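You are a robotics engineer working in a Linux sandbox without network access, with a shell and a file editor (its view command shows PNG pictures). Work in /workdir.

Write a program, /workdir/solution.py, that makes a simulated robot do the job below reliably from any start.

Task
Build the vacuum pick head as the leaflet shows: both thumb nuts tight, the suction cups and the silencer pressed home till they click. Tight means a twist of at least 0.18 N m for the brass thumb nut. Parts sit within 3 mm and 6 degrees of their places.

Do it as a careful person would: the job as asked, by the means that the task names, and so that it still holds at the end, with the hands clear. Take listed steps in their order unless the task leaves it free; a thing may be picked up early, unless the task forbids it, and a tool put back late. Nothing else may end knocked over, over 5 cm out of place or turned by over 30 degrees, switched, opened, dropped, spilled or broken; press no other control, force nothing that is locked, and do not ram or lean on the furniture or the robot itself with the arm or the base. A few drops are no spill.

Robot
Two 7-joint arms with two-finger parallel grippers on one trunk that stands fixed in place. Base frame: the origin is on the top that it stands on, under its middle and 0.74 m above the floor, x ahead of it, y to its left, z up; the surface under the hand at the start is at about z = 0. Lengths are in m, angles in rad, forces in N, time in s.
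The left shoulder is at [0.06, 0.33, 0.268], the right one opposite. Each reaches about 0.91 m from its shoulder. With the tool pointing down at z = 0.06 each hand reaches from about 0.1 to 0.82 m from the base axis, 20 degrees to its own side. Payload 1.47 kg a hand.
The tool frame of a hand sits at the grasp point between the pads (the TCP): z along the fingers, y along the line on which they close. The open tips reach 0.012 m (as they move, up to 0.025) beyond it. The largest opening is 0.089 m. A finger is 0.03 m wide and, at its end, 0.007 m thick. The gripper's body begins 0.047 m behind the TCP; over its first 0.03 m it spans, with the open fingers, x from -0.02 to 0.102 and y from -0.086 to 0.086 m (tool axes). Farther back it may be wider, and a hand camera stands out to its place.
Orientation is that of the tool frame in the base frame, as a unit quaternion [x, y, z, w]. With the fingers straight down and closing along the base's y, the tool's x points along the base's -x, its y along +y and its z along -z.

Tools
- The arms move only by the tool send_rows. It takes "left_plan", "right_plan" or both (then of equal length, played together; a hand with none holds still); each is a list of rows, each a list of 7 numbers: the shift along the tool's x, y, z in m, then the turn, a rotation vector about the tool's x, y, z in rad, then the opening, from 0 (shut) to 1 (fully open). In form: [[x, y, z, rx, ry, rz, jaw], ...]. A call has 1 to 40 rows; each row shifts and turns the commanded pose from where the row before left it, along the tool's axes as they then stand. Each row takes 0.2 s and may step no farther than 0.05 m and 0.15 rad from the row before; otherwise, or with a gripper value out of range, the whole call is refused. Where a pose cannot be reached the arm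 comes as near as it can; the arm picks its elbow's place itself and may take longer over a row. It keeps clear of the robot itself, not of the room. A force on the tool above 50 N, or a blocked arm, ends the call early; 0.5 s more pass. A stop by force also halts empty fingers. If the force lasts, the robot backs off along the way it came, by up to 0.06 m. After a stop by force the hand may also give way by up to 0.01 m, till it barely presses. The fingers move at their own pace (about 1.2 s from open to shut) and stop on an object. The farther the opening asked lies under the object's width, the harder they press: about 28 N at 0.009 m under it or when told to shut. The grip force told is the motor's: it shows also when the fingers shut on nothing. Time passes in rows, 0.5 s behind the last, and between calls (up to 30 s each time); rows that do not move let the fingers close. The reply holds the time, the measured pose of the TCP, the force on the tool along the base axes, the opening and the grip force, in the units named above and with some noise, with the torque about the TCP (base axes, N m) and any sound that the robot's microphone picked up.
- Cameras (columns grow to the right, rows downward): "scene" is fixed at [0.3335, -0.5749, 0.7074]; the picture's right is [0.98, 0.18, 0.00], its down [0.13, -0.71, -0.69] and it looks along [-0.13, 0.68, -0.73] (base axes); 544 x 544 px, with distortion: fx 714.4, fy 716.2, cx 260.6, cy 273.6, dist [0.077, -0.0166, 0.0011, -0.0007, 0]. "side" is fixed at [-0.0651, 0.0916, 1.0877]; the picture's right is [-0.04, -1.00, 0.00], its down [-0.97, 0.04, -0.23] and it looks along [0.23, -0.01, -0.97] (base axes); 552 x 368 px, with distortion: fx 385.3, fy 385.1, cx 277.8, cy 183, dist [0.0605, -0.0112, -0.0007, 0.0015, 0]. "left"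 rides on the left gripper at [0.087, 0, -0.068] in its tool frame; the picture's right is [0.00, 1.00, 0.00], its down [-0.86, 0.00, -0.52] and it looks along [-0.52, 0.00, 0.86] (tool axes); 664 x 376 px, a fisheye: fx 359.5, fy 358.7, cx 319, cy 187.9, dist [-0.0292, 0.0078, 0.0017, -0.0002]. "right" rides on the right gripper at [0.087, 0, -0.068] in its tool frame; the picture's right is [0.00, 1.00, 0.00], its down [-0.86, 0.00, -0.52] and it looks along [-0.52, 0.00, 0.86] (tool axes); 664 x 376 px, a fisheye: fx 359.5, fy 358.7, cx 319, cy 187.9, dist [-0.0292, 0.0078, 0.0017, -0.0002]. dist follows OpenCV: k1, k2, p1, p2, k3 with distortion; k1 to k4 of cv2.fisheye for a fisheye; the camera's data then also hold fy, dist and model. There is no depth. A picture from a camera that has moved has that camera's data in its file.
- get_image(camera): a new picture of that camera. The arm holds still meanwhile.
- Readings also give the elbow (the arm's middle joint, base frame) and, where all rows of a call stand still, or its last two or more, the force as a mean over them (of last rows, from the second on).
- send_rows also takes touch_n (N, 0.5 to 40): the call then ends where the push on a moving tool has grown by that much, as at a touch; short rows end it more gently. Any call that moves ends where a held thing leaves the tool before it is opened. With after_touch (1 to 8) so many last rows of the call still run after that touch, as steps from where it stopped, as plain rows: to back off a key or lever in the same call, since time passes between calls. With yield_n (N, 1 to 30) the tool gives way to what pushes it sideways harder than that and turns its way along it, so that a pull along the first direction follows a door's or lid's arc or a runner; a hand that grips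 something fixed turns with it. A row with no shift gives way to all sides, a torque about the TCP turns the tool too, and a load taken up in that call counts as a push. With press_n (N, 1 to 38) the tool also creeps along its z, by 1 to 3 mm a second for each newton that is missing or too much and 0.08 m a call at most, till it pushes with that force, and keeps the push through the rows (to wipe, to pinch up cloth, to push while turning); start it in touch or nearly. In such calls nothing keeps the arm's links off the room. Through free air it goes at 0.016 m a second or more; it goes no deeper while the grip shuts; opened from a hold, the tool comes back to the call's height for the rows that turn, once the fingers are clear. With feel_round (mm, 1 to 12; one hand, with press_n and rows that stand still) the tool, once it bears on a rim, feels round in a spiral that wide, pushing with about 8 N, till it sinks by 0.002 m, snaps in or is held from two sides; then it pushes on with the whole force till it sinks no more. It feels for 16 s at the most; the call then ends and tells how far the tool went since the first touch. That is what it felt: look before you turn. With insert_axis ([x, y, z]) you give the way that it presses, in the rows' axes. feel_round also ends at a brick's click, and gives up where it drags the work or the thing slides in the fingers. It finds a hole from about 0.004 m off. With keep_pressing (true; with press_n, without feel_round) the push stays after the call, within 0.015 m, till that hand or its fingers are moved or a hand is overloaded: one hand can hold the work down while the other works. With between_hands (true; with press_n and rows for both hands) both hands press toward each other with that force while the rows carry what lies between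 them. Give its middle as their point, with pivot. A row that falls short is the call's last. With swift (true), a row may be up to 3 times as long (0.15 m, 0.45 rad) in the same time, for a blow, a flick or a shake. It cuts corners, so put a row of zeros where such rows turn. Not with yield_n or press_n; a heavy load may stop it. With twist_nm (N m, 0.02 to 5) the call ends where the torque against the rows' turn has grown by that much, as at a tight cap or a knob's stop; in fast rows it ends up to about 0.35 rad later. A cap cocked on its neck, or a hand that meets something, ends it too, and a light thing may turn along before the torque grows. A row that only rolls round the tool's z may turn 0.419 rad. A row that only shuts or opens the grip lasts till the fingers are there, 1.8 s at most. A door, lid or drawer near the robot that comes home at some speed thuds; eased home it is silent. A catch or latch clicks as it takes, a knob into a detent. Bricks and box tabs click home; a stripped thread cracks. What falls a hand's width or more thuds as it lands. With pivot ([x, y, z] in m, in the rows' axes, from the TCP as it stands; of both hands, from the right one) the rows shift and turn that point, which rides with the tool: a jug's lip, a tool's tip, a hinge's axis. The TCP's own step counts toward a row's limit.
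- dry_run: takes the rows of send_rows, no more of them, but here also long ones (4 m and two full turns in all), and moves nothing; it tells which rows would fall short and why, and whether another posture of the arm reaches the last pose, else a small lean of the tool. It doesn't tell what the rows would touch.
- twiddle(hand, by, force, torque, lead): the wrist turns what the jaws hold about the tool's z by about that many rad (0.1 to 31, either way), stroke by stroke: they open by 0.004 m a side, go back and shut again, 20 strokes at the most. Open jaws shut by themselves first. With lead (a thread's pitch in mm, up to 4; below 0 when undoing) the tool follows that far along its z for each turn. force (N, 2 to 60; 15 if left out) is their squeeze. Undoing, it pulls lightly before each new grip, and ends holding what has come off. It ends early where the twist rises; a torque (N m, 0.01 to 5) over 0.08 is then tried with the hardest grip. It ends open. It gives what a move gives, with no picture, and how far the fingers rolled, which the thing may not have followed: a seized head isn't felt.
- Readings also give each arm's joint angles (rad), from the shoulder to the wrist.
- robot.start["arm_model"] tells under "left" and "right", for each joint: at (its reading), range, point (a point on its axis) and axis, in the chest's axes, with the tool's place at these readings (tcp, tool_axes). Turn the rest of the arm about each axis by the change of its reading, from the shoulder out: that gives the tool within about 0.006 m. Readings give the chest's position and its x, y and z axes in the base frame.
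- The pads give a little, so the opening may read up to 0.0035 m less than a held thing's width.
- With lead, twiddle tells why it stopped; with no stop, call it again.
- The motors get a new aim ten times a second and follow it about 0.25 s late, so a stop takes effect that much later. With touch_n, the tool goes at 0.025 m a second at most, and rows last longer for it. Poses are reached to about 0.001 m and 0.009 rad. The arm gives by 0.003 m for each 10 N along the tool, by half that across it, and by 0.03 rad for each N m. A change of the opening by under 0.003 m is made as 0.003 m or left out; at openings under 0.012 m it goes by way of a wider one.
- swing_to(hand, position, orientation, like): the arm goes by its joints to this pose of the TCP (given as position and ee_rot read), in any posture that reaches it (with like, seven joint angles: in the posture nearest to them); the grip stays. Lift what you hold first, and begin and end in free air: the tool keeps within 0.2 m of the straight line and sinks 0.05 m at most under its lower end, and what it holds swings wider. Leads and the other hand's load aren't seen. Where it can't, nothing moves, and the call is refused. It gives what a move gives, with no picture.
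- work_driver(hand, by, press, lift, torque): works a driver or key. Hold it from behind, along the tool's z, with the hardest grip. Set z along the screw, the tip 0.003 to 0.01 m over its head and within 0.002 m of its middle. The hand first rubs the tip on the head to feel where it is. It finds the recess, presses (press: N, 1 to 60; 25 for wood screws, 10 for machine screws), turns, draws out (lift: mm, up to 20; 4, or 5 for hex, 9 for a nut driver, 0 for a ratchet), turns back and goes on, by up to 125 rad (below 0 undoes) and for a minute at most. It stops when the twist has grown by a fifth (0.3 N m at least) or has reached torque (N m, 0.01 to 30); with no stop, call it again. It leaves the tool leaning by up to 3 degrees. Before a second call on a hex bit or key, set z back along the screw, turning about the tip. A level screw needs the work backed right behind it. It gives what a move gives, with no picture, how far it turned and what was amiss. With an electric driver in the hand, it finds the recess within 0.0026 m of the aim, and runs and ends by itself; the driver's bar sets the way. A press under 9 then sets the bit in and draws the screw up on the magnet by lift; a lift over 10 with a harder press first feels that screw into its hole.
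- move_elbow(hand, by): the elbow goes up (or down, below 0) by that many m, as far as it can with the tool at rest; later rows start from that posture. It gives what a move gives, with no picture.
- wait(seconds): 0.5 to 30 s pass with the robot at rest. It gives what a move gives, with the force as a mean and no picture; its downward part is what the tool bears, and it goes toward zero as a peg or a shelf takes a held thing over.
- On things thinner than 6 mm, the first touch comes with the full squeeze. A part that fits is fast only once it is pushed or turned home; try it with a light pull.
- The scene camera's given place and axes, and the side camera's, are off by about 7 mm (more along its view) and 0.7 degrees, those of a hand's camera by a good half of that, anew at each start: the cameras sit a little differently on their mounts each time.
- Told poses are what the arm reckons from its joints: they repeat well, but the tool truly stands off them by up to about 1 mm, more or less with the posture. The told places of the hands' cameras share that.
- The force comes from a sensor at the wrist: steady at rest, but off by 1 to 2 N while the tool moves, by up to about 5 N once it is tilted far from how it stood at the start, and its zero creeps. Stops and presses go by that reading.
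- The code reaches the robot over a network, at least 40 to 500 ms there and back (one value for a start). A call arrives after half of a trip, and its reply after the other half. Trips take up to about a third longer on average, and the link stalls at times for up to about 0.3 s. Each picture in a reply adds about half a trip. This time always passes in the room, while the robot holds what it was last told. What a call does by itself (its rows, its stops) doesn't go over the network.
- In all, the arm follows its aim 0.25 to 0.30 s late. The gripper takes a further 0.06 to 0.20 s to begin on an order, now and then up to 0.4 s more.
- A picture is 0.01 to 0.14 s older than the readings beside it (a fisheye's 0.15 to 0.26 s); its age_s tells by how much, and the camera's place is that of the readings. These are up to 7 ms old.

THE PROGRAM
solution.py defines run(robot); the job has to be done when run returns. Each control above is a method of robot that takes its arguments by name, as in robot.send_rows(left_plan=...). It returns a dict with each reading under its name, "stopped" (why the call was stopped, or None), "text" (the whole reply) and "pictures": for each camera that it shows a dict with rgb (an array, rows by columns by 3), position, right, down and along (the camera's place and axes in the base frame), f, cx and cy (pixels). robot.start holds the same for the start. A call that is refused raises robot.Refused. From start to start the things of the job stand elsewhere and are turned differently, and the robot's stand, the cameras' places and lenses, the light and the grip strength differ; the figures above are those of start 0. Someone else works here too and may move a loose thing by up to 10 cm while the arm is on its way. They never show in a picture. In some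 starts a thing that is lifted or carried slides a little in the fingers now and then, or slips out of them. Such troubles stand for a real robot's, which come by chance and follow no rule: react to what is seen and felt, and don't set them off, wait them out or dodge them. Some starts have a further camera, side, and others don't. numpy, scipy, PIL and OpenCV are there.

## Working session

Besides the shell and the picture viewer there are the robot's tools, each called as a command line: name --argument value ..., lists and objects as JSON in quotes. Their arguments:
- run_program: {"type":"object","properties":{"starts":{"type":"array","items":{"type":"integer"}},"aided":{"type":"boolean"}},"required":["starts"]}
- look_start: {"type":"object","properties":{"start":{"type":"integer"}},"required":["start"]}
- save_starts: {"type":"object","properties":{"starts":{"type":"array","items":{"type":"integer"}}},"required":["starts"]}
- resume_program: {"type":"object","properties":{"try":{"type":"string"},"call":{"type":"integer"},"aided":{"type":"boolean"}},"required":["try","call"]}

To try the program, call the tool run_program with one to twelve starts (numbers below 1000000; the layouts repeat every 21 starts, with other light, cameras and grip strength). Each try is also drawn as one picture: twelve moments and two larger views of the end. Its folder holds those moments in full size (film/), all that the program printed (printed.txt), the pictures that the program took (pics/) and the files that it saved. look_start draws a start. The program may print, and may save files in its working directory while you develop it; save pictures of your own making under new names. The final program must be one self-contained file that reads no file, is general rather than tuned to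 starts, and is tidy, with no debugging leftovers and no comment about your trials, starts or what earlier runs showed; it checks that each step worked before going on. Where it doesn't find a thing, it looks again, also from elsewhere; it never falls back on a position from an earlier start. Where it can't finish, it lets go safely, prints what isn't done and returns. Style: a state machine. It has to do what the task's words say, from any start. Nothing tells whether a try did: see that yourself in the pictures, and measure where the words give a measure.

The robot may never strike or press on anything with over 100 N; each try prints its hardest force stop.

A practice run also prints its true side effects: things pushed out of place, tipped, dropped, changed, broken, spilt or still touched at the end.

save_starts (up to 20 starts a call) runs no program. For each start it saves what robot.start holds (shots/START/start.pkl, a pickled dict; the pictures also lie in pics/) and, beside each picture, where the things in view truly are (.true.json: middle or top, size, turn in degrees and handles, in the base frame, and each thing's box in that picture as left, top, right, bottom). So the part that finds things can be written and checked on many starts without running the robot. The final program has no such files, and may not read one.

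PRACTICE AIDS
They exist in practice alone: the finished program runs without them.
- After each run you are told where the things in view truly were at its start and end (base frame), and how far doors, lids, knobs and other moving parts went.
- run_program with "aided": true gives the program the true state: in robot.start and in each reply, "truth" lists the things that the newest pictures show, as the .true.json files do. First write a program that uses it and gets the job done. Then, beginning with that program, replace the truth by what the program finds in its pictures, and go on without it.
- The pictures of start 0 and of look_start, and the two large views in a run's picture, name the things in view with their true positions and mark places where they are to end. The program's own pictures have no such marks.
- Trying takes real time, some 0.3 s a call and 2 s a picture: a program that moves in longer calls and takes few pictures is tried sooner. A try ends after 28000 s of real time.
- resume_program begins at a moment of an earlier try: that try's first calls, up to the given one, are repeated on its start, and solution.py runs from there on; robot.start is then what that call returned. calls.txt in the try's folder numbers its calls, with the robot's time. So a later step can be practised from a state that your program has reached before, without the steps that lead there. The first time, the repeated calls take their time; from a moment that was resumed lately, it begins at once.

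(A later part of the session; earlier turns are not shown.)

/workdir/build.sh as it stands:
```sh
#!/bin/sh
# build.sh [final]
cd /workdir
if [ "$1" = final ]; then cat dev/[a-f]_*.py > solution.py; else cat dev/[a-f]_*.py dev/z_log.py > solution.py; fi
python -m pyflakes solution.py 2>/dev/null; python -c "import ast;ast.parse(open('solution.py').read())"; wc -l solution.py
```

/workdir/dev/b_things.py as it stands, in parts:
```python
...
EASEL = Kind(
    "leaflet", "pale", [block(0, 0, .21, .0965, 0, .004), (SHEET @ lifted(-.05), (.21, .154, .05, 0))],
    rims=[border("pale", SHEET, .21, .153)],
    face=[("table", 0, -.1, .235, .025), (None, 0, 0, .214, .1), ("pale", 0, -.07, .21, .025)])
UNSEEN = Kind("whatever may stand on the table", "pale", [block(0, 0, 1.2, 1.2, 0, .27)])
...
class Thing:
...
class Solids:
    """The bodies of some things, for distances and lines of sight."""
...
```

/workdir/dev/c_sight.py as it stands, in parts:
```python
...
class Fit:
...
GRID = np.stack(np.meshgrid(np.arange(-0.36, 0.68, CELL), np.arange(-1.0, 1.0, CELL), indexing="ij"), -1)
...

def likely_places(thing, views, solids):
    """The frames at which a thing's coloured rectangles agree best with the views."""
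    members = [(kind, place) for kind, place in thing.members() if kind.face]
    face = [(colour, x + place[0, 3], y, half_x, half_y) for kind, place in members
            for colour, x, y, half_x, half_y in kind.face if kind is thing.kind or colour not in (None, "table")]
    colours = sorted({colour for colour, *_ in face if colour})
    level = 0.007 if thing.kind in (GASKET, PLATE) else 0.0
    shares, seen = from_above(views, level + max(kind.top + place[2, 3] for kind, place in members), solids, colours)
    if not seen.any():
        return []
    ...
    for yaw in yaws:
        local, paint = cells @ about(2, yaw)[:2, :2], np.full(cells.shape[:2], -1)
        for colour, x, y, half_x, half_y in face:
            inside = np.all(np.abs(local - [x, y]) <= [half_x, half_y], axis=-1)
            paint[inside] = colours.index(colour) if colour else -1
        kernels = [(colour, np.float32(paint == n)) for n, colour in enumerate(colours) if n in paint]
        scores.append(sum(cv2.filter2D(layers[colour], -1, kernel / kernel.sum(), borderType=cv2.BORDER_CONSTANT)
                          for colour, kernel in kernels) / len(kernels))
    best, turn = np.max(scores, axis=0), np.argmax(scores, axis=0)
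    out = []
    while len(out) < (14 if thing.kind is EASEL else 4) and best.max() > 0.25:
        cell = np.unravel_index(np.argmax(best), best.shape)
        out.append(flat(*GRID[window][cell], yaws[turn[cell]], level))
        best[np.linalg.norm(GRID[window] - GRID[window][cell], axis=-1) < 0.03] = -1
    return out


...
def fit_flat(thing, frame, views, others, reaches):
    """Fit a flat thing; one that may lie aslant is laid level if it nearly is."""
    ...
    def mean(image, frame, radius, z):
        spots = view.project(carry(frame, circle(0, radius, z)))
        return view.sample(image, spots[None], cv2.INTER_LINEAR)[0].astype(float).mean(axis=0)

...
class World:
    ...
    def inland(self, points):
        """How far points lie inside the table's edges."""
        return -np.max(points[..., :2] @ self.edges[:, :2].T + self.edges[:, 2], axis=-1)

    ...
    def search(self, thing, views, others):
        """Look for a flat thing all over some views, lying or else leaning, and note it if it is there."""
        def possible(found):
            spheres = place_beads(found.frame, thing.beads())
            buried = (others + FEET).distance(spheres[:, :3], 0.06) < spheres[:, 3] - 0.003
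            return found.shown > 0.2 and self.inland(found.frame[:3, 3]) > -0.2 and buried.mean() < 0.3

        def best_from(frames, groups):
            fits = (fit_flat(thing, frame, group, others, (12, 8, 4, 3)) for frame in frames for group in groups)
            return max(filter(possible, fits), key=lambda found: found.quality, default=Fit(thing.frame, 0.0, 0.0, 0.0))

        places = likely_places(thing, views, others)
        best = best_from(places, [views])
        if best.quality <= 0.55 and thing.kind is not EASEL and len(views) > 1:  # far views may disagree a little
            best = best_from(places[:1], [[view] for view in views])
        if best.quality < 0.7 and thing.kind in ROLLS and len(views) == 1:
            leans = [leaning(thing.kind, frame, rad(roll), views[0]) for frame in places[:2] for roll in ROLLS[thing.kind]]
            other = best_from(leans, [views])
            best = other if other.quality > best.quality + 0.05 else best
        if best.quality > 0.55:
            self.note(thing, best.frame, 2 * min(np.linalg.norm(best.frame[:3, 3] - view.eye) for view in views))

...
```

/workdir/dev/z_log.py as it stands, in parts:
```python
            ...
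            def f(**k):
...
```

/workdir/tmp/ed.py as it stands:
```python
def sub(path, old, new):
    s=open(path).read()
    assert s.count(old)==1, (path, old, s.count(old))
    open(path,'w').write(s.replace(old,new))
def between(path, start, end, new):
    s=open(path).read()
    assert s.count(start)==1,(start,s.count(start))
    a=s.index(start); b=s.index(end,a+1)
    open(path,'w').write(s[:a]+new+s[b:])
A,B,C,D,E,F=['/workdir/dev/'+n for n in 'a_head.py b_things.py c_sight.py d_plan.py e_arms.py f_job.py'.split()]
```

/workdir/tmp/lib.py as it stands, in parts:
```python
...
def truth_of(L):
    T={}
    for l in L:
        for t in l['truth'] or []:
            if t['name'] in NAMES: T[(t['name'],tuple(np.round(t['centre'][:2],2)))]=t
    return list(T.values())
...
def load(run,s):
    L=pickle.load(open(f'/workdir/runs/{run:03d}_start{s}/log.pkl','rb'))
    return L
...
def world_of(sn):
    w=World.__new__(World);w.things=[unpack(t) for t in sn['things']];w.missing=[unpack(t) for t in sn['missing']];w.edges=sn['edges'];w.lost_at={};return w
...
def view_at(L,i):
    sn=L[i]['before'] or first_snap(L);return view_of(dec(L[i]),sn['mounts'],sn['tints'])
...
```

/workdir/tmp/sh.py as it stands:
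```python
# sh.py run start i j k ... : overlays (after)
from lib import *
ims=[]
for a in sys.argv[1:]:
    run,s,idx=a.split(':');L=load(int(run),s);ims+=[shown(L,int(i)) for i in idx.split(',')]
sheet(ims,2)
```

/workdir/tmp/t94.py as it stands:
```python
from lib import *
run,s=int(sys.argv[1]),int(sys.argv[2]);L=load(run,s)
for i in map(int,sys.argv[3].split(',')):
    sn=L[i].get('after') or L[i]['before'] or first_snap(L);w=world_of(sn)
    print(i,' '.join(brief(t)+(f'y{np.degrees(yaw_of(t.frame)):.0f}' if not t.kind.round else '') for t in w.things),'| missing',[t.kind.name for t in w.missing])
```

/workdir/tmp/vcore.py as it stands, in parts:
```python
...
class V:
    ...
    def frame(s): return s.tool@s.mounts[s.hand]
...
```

View /workdir/tmp/m.png

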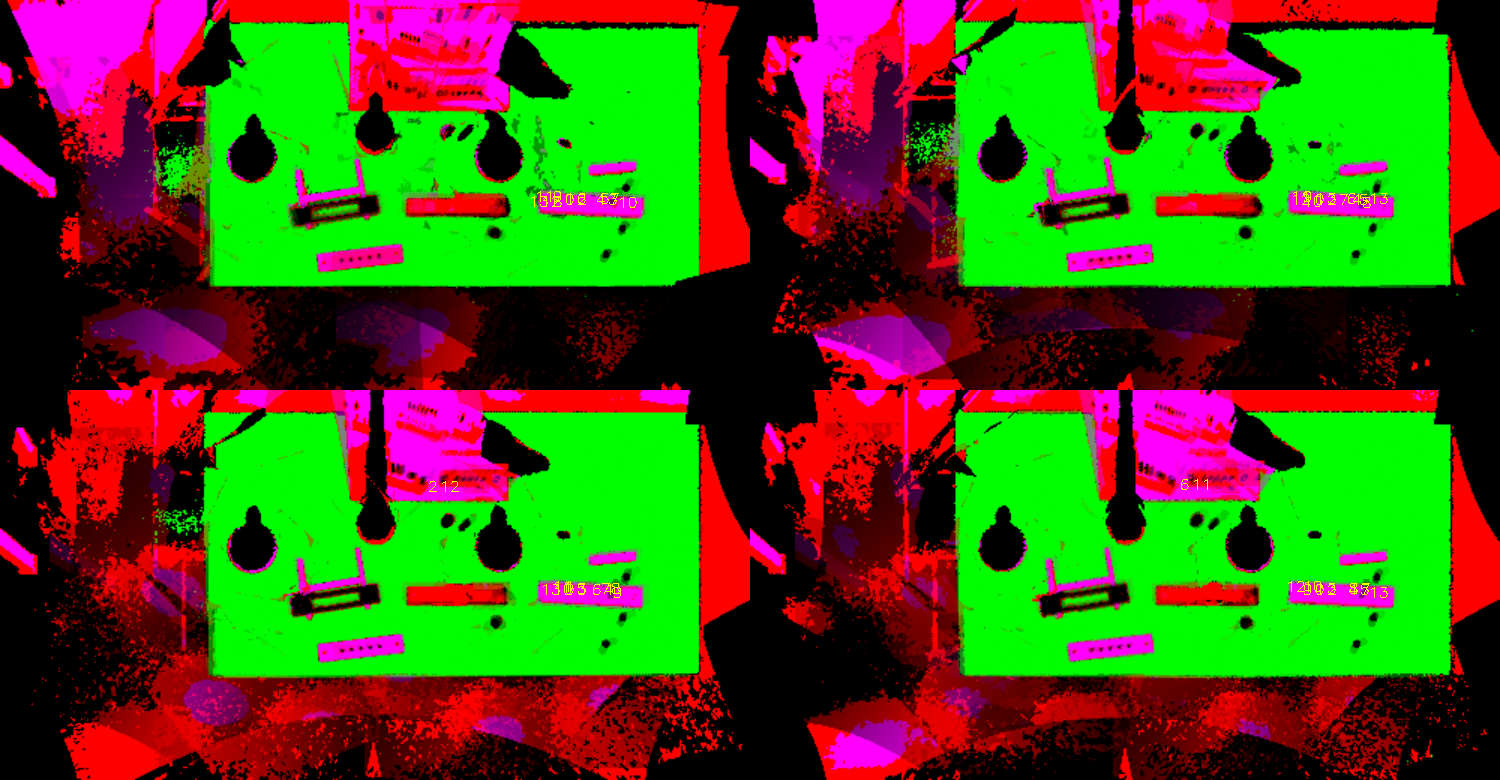

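```bash
cd /workdir/tmp && export OMP_NUM_THREADS=1 && python - <<'EOF'
from ed import *
sub(B,'''    face=[("table", 0, -.1, .235, .025), (None, 0, 0, .214, .1), ("pale", 0, -.07, .21, .025)])''',
'''    face=[("table", 0, -.1, .235, .025), (None, 0, 0, .214, .1), ("grey", 0, 0, .21, .095), ("pale", 0, -.07, .21, .025)])''')
sub(C,'''def likely_places(thing, views, solids):
    """The frames at which a thing's coloured rectangles agree best with the views."""''','''def likely_places(thing, views, solids, allowed):
    """The frames, in allowed cells of the grid, at which a thing's coloured rectangles agree best with the views."""''')
sub(C,'''    best, turn = np.max(scores, axis=0), np.argmax(scores, axis=0)''','''    best, turn = np.max(scores, axis=0) * allowed[window], np.argmax(scores, axis=0)''')
sub(C,'''            return found.shown > 0.2 and self.inland(found.frame[:3, 3]) > -0.2 and buried.mean() < 0.3''','''            return found.shown > 0.2 and buried.mean() < 0.3''')
sub(C,'''        places = likely_places(thing, views, others)''','''        places = likely_places(thing, views, others, self.inland(GRID) > (-0.04 if thing.kind is EASEL else -0.2))''')
EOF
cat > t106.py <<'EOF'
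# easel candidates: rank of the true one. t106.py part nparts
from lib import *
dirs=sorted(d for d in glob.glob('/workdir/runs/0*_start*') if os.path.exists(d+'/log.pkl') and int(d.split('/')[-1][:3])>=28)
seen=set()
for d in dirs:
    run,s=d.split('/')[-1].split('_start')
    if s in seen: continue
    try:
        L=load(int(run),s);k=next(i for i,l in enumerate(L) if l['before'])
        if k<8: continue
    except Exception as x: continue
    seen.add(s)
    if len(seen)%int(sys.argv[2])!=int(sys.argv[1]): continue
    T=[t for t in truth_of(L) if 'leaf' in t['name']]
    if not T: continue
    w=world_of(L[k]['before']);c=T[0]['centre']
    views=[view_at(L,i) for i in range(k-8,k)];th=Thing(EASEL,np.eye(4));no=Solids([])
    P=likely_places(th,views,no,w.inland(GRID)>-.04)
    e=[np.linalg.norm(f[:2,3]-c[:2]) for f in P]
    q=[round(fit_flat(th,f,views,no,(12,8,4,3)).quality,2) for f,x in zip(P,e) if x<.05]
    print(f"L{int(s)%21:02d} {s} inland {w.inland(np.array(c)):.2f} n{len(P)} ranks",[(n,round(1e3*x)) for n,x in enumerate(e) if x<.05],np.array(q),flush=True)
EOF
(python t106.py 0 2 > o0.txt 2>&1 & python t106.py 1 2 > o1.txt 2>&1; wait); cat o0.txt o1.txt | sort | cut -c1-140
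```

```text
L00 147 inland 0.17 n14 ranks [(0, 2), (1, 31), (2, 33), (7, 32), (8, 29), (10, 33), (13, 36)] [0.99 0.08 0.15 0.21 0.37 0.24 0.33]
L00 168 inland 0.17 n14 ranks [(0, 2), (1, 31), (2, 33), (7, 32), (8, 29), (10, 33), (13, 36)] [0.99 0.11 0.12 0.35 0.32 0.26 0.28]
L00 189 inland 0.28 n14 ranks [(1, 21), (2, 46), (4, 42), (6, 29), (12, 16)] [0.42 0.09 0.2  0.13 0.18]
L00 210 inland 0.16 n14 ranks [(0, 4), (1, 35), (2, 29), (7, 31), (8, 30), (9, 34)] [0.82 0.08 0.17 0.35 0.25 0.35]
L01 148 inland 0.14 n14 ranks [(0, 1), (1, 33), (2, 31), (8, 31), (11, 34), (12, 31)] [0.97 0.12 0.14 0.07 0.14 0.55]
L01 169 inland 0.14 n14 ranks [(0, 1), (1, 33), (2, 31), (8, 31), (10, 31), (11, 34), (12, 34)] [0.95 0.12 0.14 0.06 0.51 0.11 0.28]
L01 190 inland 0.14 n14 ranks [(0, 1), (1, 33), (2, 31), (9, 31), (12, 31), (13, 34)] [0.92 0.1  0.15 0.12 0.53 0.19]
L01 211 inland 0.14 n14 ranks [(0, 1), (1, 33), (2, 31), (8, 31), (11, 31), (13, 34)] [0.93 0.13 0.13 0.11 0.56 0.12]
L02 149 inland 0.20 n14 ranks [(0, 2), (1, 34), (2, 31), (7, 32), (9, 31), (11, 30), (13, 39)] [0.89 0.1  0.15 0.2  0.22 0.39 0.17]
L02 170 inland 0.20 n14 ranks [(0, 2), (1, 34), (2, 31), (7, 32), (8, 31), (11, 30), (13, 39)] [0.9  0.1  0.17 0.2  0.19 0.44 0.19]
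L02 191 inland 0.20 n14 ranks [(0, 2), (1, 30), (2, 34), (7, 31), (9, 33), (10, 29), (13, 38)] [0.94 0.08 0.16 0.27 0.13 0.42 0.25]
L02 212 inland 0.21 n14 ranks [(0, 2), (1, 34), (2, 31), (8, 32), (10, 31), (11, 31)] [0.91 0.11 0.18 0.19 0.17 0.32]
L03 150 inland 0.13 n14 ranks [(0, 2), (1, 33), (2, 32), (7, 32), (8, 33), (11, 29)] [0.93 0.12 0.16 0.47 0.4  0.47]
L03 171 inland 0.13 n14 ranks [(0, 1), (1, 33), (2, 31), (8, 33), (9, 31), (11, 30)] [0.91 0.1  0.07 0.15 0.15 0.27]
L03 192 inland 0.13 n14 ranks [(0, 1), (1, 33), (2, 31), (8, 33), (9, 31), (10, 30), (11, 30)] [0.89 0.12 0.13 0.15 0.31 0.46 0.3 ]
L03 213 inland 0.13 n14 ranks [(0, 2), (1, 33), (2, 32), (8, 33), (9, 32), (11, 29), (12, 29)] [0.92 0.1  0.11 0.15 0.15 0.47 0.33]
L04 151 inland 0.17 n14 ranks [(0, 1), (1, 32), (2, 32), (7, 31), (9, 30), (11, 35), (12, 30)] [0.99 0.19 0.1  0.34 0.42 0.15 0.46]
L04 172 inland 0.17 n14 ranks [(0, 1), (1, 32), (2, 32), (8, 32), (9, 31), (10, 30), (12, 30)] [0.95 0.15 0.09 0.15 0.31 0.38 0.44]
L04 193 inland 0.17 n14 ranks [(0, 1), (1, 32), (2, 32), (8, 31), (9, 30), (10, 35), (11, 30)] [0.98 0.2  0.1  0.31 0.38 0.14 0.45]
L04 214 inland 0.17 n14 ranks [(0, 1), (1, 32), (2, 32), (7, 30), (9, 31), (10, 30), (12, 35)] [0.95 0.16 0.1  0.38 0.34 0.42 0.16]
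L05 152 inland 0.13 n14 ranks [(0, 3), (1, 29), (2, 35), (8, 32), (9, 33)] [0.92 0.14 0.02 0.14 0.51]
L05 173 inland 0.13 n14 ranks [(0, 6), (1, 37), (2, 27), (6, 46), (8, 32), (11, 31)] [0.99 0.07 0.03 0.3  0.27 0.51]
L05 194 inland 0.13 n14 ranks [(0, 6), (1, 38), (2, 27), (8, 32), (10, 33)] [0.95 0.11 0.04 0.27 0.49]
L05 215 inland 0.13 n14 ranks [(0, 1), (1, 33), (2, 31), (7, 30), (9, 33)] [0.98 0.08 0.04 0.27 0.5 ]
L06 153 inland 0.12 n14 ranks [(0, 0), (1, 32), (2, 32), (7, 30)] [0.98 0.23 0.06 0.63]
L06 174 inland 0.12 n14 ranks [(0, 0), (1, 32), (2, 32), (7, 30)] [0.99 0.03 0.06 0.66]
L06 195 inland 0.12 n14 ranks [(0, 0), (1, 32), (2, 32), (7, 30)] [0.98 0.17 0.04 0.45]
L06 216 inland 0.12 n14 ranks [(0, 4), (1, 32), (2, 32), (8, 34)] [0.99 0.21 0.04 0.43]
L07 154 inland 0.14 n14 ranks [(0, 1), (1, 32), (2, 33), (7, 30), (9, 33), (10, 31), (11, 32)] [0.97 0.17 0.11 0.16 0.11 0.51 0.32]
L07 175 inland 0.14 n14 ranks [(0, 4), (1, 36), (2, 29), (6, 33), (9, 32), (10, 30), (11, 33)] [0.89 0.17 0.13 0.13 0.33 0.23 0.36]
L07 196 inland 0.14 n14 ranks [(0, 3), (1, 32), (2, 33), (8, 29), (9, 34), (10, 33), (11, 31)] [0.98 0.16 0.13 0.3  0.18 0.1  0.49]
L08 155 inland 0.17 n14 ranks [(0, 2), (1, 31), (2, 33), (7, 33), (8, 32), (9, 29)] [0.99 0.15 0.11 0.37 0.08 0.28]
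L08 176 inland 0.17 n14 ranks [(0, 2), (1, 33), (2, 32), (7, 33), (8, 32), (9, 30), (10, 29)] [1.   0.17 0.11 0.19 0.09 0.24 0.41]
L08 197 inland 0.17 n14 ranks [(0, 2), (1, 32), (2, 32), (7, 33), (8, 29), (9, 32), (11, 36)] [0.99 0.17 0.13 0.18 0.4  0.09 0.29]
L09 156 inland 0.15 n14 ranks [(0, 2), (1, 30), (2, 34), (8, 33), (9, 30), (10, 30), (12, 31)] [0.96 0.1  0.11 0.12 0.33 0.28 0.38]
L09 177 inland 0.15 n14 ranks [(0, 2), (1, 30), (2, 34), (8, 33), (9, 30), (10, 30), (12, 31)] [0.95 0.14 0.14 0.11 0.34 0.22 0.32]
L09 198 inland 0.15 n14 ranks [(0, 2), (1, 30), (2, 34), (8, 30), (9, 30), (10, 36), (12, 31)] [0.76 0.1  0.12 0.27 0.22 0.07 0.39]
L10 157 inland 0.12 n14 ranks [(0, 4), (1, 32), (2, 33), (5, 32), (10, 43)] [0.98 0.11 0.08 0.12 0.32]
L10 178 inland 0.12 n14 ranks [(0, 4), (1, 36), (2, 28), (5, 32), (6, 29)] [0.72 0.12 0.09 0.32 0.21]
L10 199 inland 0.12 n14 ranks [(0, 4), (1, 32), (2, 33), (6, 36), (12, 37)] [0.98 0.1  0.07 0.08 0.27]
L11 158 inland 0.14 n14 ranks [(0, 6), (1, 27), (3, 39), (9, 31), (11, 39), (13, 33)] [0.97 0.22 0.15 0.33 0.17 0.26]
L11 179 inland 0.14 n14 ranks [(0, 6), (1, 27), (3, 39), (10, 31), (11, 39)] [0.9  0.17 0.14 0.35 0.14]
L11 200 inland 0.14 n14 ranks [(0, 6), (1, 27), (3, 39), (10, 31), (11, 39)] [0.97 0.27 0.12 0.32 0.14]
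L12 159 inland 0.16 n14 ranks [(0, 2), (1, 31), (2, 33), (5, 32), (6, 33), (7, 28), (13, 37)] [0.98 0.16 0.07 0.14 0.04 0.58 0.08]
L12 180 inland 0.16 n14 ranks [(0, 2), (1, 33), (2, 31), (5, 33), (6, 32), (9, 28), (12, 37)] [0.72 0.07 0.15 0.02 0.14 0.55 0.09]
L12 201 inland 0.16 n14 ranks [(0, 2), (1, 32), (2, 33), (5, 33), (6, 32), (7, 28), (12, 37)] [0.98 0.16 0.12 0.07 0.14 0.6  0.11]
L13 160 inland 0.18 n14 ranks [(0, 1), (1, 33), (2, 31), (7, 31), (8, 33)] [0.78 0.09 0.13 0.3  0.34]
L13 181 inland 0.18 n14 ranks [(0, 1), (1, 33), (2, 31), (6, 32), (8, 31)] [0.8  0.1  0.14 0.37 0.28]
L13 202 inland 0.19 n14 ranks [(0, 1), (1, 33), (2, 31), (8, 31), (9, 34), (10, 32)] [0.91 0.12 0.15 0.32 0.13 0.38]
L14 161 inland 0.14 n14 ranks [(0, 1), (1, 31), (2, 33), (5, 30), (7, 35), (9, 40)] [0.84 0.07 0.09 0.07 0.45 0.22]
L14 182 inland 0.14 n14 ranks [(0, 5), (1, 29), (2, 35), (5, 33), (6, 40), (10, 35), (12, 39)] [0.85 0.11 0.09 0.45 0.1  0.12 0.24]
L14 203 inland 0.14 n14 ranks [(0, 3), (1, 29), (2, 35), (5, 31), (7, 30), (10, 44)] [0.96 0.12 0.09 0.17 0.41 0.28]
L15 162 inland 0.16 n14 ranks [(0, 1), (1, 32), (2, 33), (7, 31), (8, 33), (10, 32), (12, 31)] [0.99 0.11 0.12 0.31 0.13 0.24 0.26]
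L15 183 inland 0.15 n14 ranks [(0, 4), (1, 29), (2, 36), (7, 32), (8, 34), (10, 29)] [0.99 0.12 0.14 0.25 0.07 0.52]
L15 204 inland 0.16 n14 ranks [(0, 1), (1, 32), (2, 33), (7, 31), (8, 33), (11, 31), (12, 32)] [0.99 0.14 0.14 0.08 0.22 0.24 0.31]
L16 163 inland 0.22 n14 ranks [(0, 5), (1, 32), (2, 35), (7, 35), (9, 39), (10, 30), (13, 31)] [0.96 0.18 0.15 0.18 0.19 0.37 0.14]
L16 184 inland 0.23 n14 ranks [(0, 1), (1, 32), (2, 34), (7, 31), (9, 35), (10, 33), (12, 31)] [0.87 0.15 0.11 0.12 0.08 0.33 0.32]
L16 205 inland 0.23 n14 ranks [(0, 1), (1, 32), (2, 34), (7, 31), (9, 35), (12, 33)] [0.97 0.18 0.13 0.18 0.08 0.38]
L17 164 inland 0.25 n14 ranks [(0, 2), (1, 30), (2, 34), (9, 30), (10, 36), (13, 30)] [0.94 0.15 0.25 0.3  0.15 0.12]
L17 185 inland 0.25 n14 ranks [(0, 2), (1, 30), (2, 34), (9, 30), (10, 30), (11, 36)] [0.83 0.17 0.23 0.3  0.09 0.14]
L17 206 inland 0.25 n14 ranks [(0, 2), (1, 30), (2, 34), (9, 30), (10, 36)] [0.83 0.15 0.2  0.31 0.29]
L18 165 inland 0.19 n14 ranks [(0, 2), (1, 31), (2, 33), (8, 32), (10, 29), (13, 33)] [0.89 0.11 0.16 0.27 0.39 0.26]
L18 207 inland 0.19 n14 ranks [(0, 4), (1, 35), (2, 29), (8, 28), (10, 31), (12, 35)] [0.92 0.1  0.15 0.27 0.35 0.32]
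L19 166 inland 0.14 n14 ranks [(0, 2), (1, 34), (2, 30), (6, 29), (13, 41)] [0.95 0.24 0.02 0.33 0.4 ]
L19 187 inland 0.14 n14 ranks [(0, 4), (1, 30), (2, 34), (11, 34)] [0.99 0.1  0.02 0.1 ]
L19 208 inland 0.14 n14 ranks [(0, 2), (1, 30), (2, 34), (6, 30)] [0.95 0.08 0.01 0.33]
L20 167 inland 0.14 n14 ranks [(0, 3), (1, 32), (2, 32), (7, 28), (9, 33), (10, 37), (13, 32)] [0.99 0.11 0.16 0.38 0.25 0.09 0.2 ]
L20 188 inland 0.14 n14 ranks [(0, 5), (1, 28), (2, 36), (7, 26), (10, 35), (11, 35), (12, 47), (13, 35)] [0.99 0.2  0.09 0.36 0.26 0.16 0.2
L20 209 inland 0.14 n14 ranks [(0, 3), (1, 32), (2, 32), (7, 28), (9, 33), (10, 32), (11, 37)] [0.99 0.14 0.11 0.39 0.07 0.26 0.09]
```

```bash
cd /workdir/tmp && export OMP_NUM_THREADS=1 && python - <<'EOF'
from ed import *
sub(C,'''while len(out) < (14 if thing.kind is EASEL else 4) and best.max() > 0.25:''','''while len(out) < 4 and best.max() > 0.25:''')
EOF
cat t81.py | head -30; sed -i 's/>=11)/>=39)/' t81.py;  (timeout 550 python t81.py 0 2 > o0.txt 2>&1 & timeout 550 python t81.py 1 2 > o1.txt 2>&1; wait); cat o0.txt o1.txt | cut -c1-200
```

```text
# survey regression over all logged runs: t81.py part nparts [minrun]
from lib import *
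dirs=sorted(d for d in glob.glob('/workdir/runs/0*_start*') if os.path.exists(d+'/log.pkl') and int(d.split('/')[-1][:3])>=int((sys.argv+[12])[3]))
seen=set();n=0
for d in dirs:
    run,s=d.split('/')[-1].split('_start')
    if s in seen: continue
    seen.add(s)
    if len(seen)%int(sys.argv[2])!=int(sys.argv[1]): continue
    try:
        L=load(int(run),s);k=next(i for i,l in enumerate(L) if l['before'])
        if k<8: continue
        views=[view_at(L,i) for i in range(k-8,k)];T=truth_of(L[k-8:k])
    except Exception as x: continue
    w=World(views);n+=1
    o,_=compare([t for t in w.things if not t.kind.round],[t for t in T if not NAMES[t['name']].round],.012)
    o=[x for x in o if not x.startswith('EXTRA leaflet') and not x.startswith('leaflet')]
    if o: print(run,s,o,flush=True)
print(n,'surveys')
044 212 ['MISS plate rest[0.111, 0.543, 0.007]']
57 surveys
037 189 ['MISS leaflet[0.307, -0.149, 0.162]', 'MISS leaflet[0.33, -0.13, 0.144]']
57 surveys
```

```bash
cd /workdir/tmp && export OMP_NUM_THREADS=1 && python t94.py 44 212 8,12,14,16,18,20 | sed 's/suction [^]]*\]\*\?//g; s/thumb nu[^]]*\]\*\?//g' | cut -c1-400; python sh.py 44:212:0,1,6,7
```

```text
8 leaflet[455, 261, 2]y-79 gasket[68, 530, 10]y108 cup plat[130, 609, 12]y95 peg boar[251, -74, 8]y90 filter[128, -213, 6]y36    silencer[199, 21, 19]    manifold[160, 234, 12]*y-90  | missing ['plate rest']
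12 leaflet[455, 261, 2]y-79 gasket[68, 530, 10]y108 cup plat[130, 609, 12]y95 silencer[199, 21, 19]       peg boar[250, -75, 8]*y90 manifold[440, -160, 12]*y-105  | missing ['plate rest']
14 leaflet[455, 261, 2]y-79 silencer[199, 21, 19]     peg boar[250, -76, 8]y90 manifold[440, -160, 12]y-105   gasket[68, 530, 16]*y108 cup plat[130, 608, 16]*y95  | missing ['plate rest']
16 leaflet[455, 261, 2]y-79 silencer[199, 21, 19]     cup plat[130, 608, 16]y95  peg boar[251, -74, 8]*y91 manifold[441, -159, 12]*y-105   | missing ['plate rest']
18 leaflet[455, 261, 2]y-79       plate re[111, 544, 6]y108 peg boar[251, -78, 8]*y90 manifold[441, -159, 12]*y-105 silencer[198, 21, 19]*  | missing []
20 leaflet[455, 261, 2]y-79     plate re[111, 544, 6]y108  peg boar[251, -77, 8]*y90 manifold[441, -160, 12]*y-104  silencer[198, 21, 19]*  | missing []
```

View /workdir/tmp/m.png

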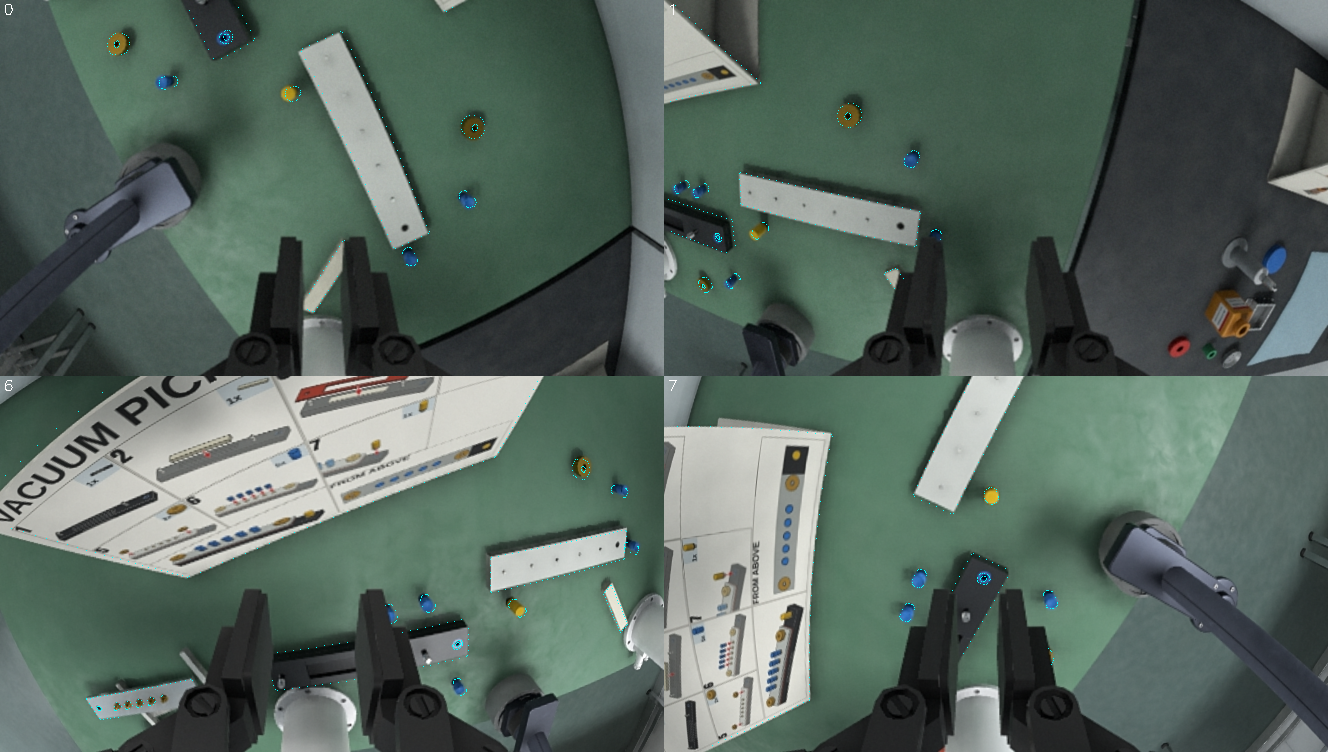

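```bash
cd /workdir && export OMP_NUM_THREADS=1 && ./build.sh && P=0.3 timeout 560 python tmp/smoke.py 6 2>&1 | tail -4 | cut -c1-200
```

```text
2486 solution.py
INSERT: the suction cup does not find its way in
CARRY: the silencer is not in the fingers
The pick head is built.
6 calls 527
```

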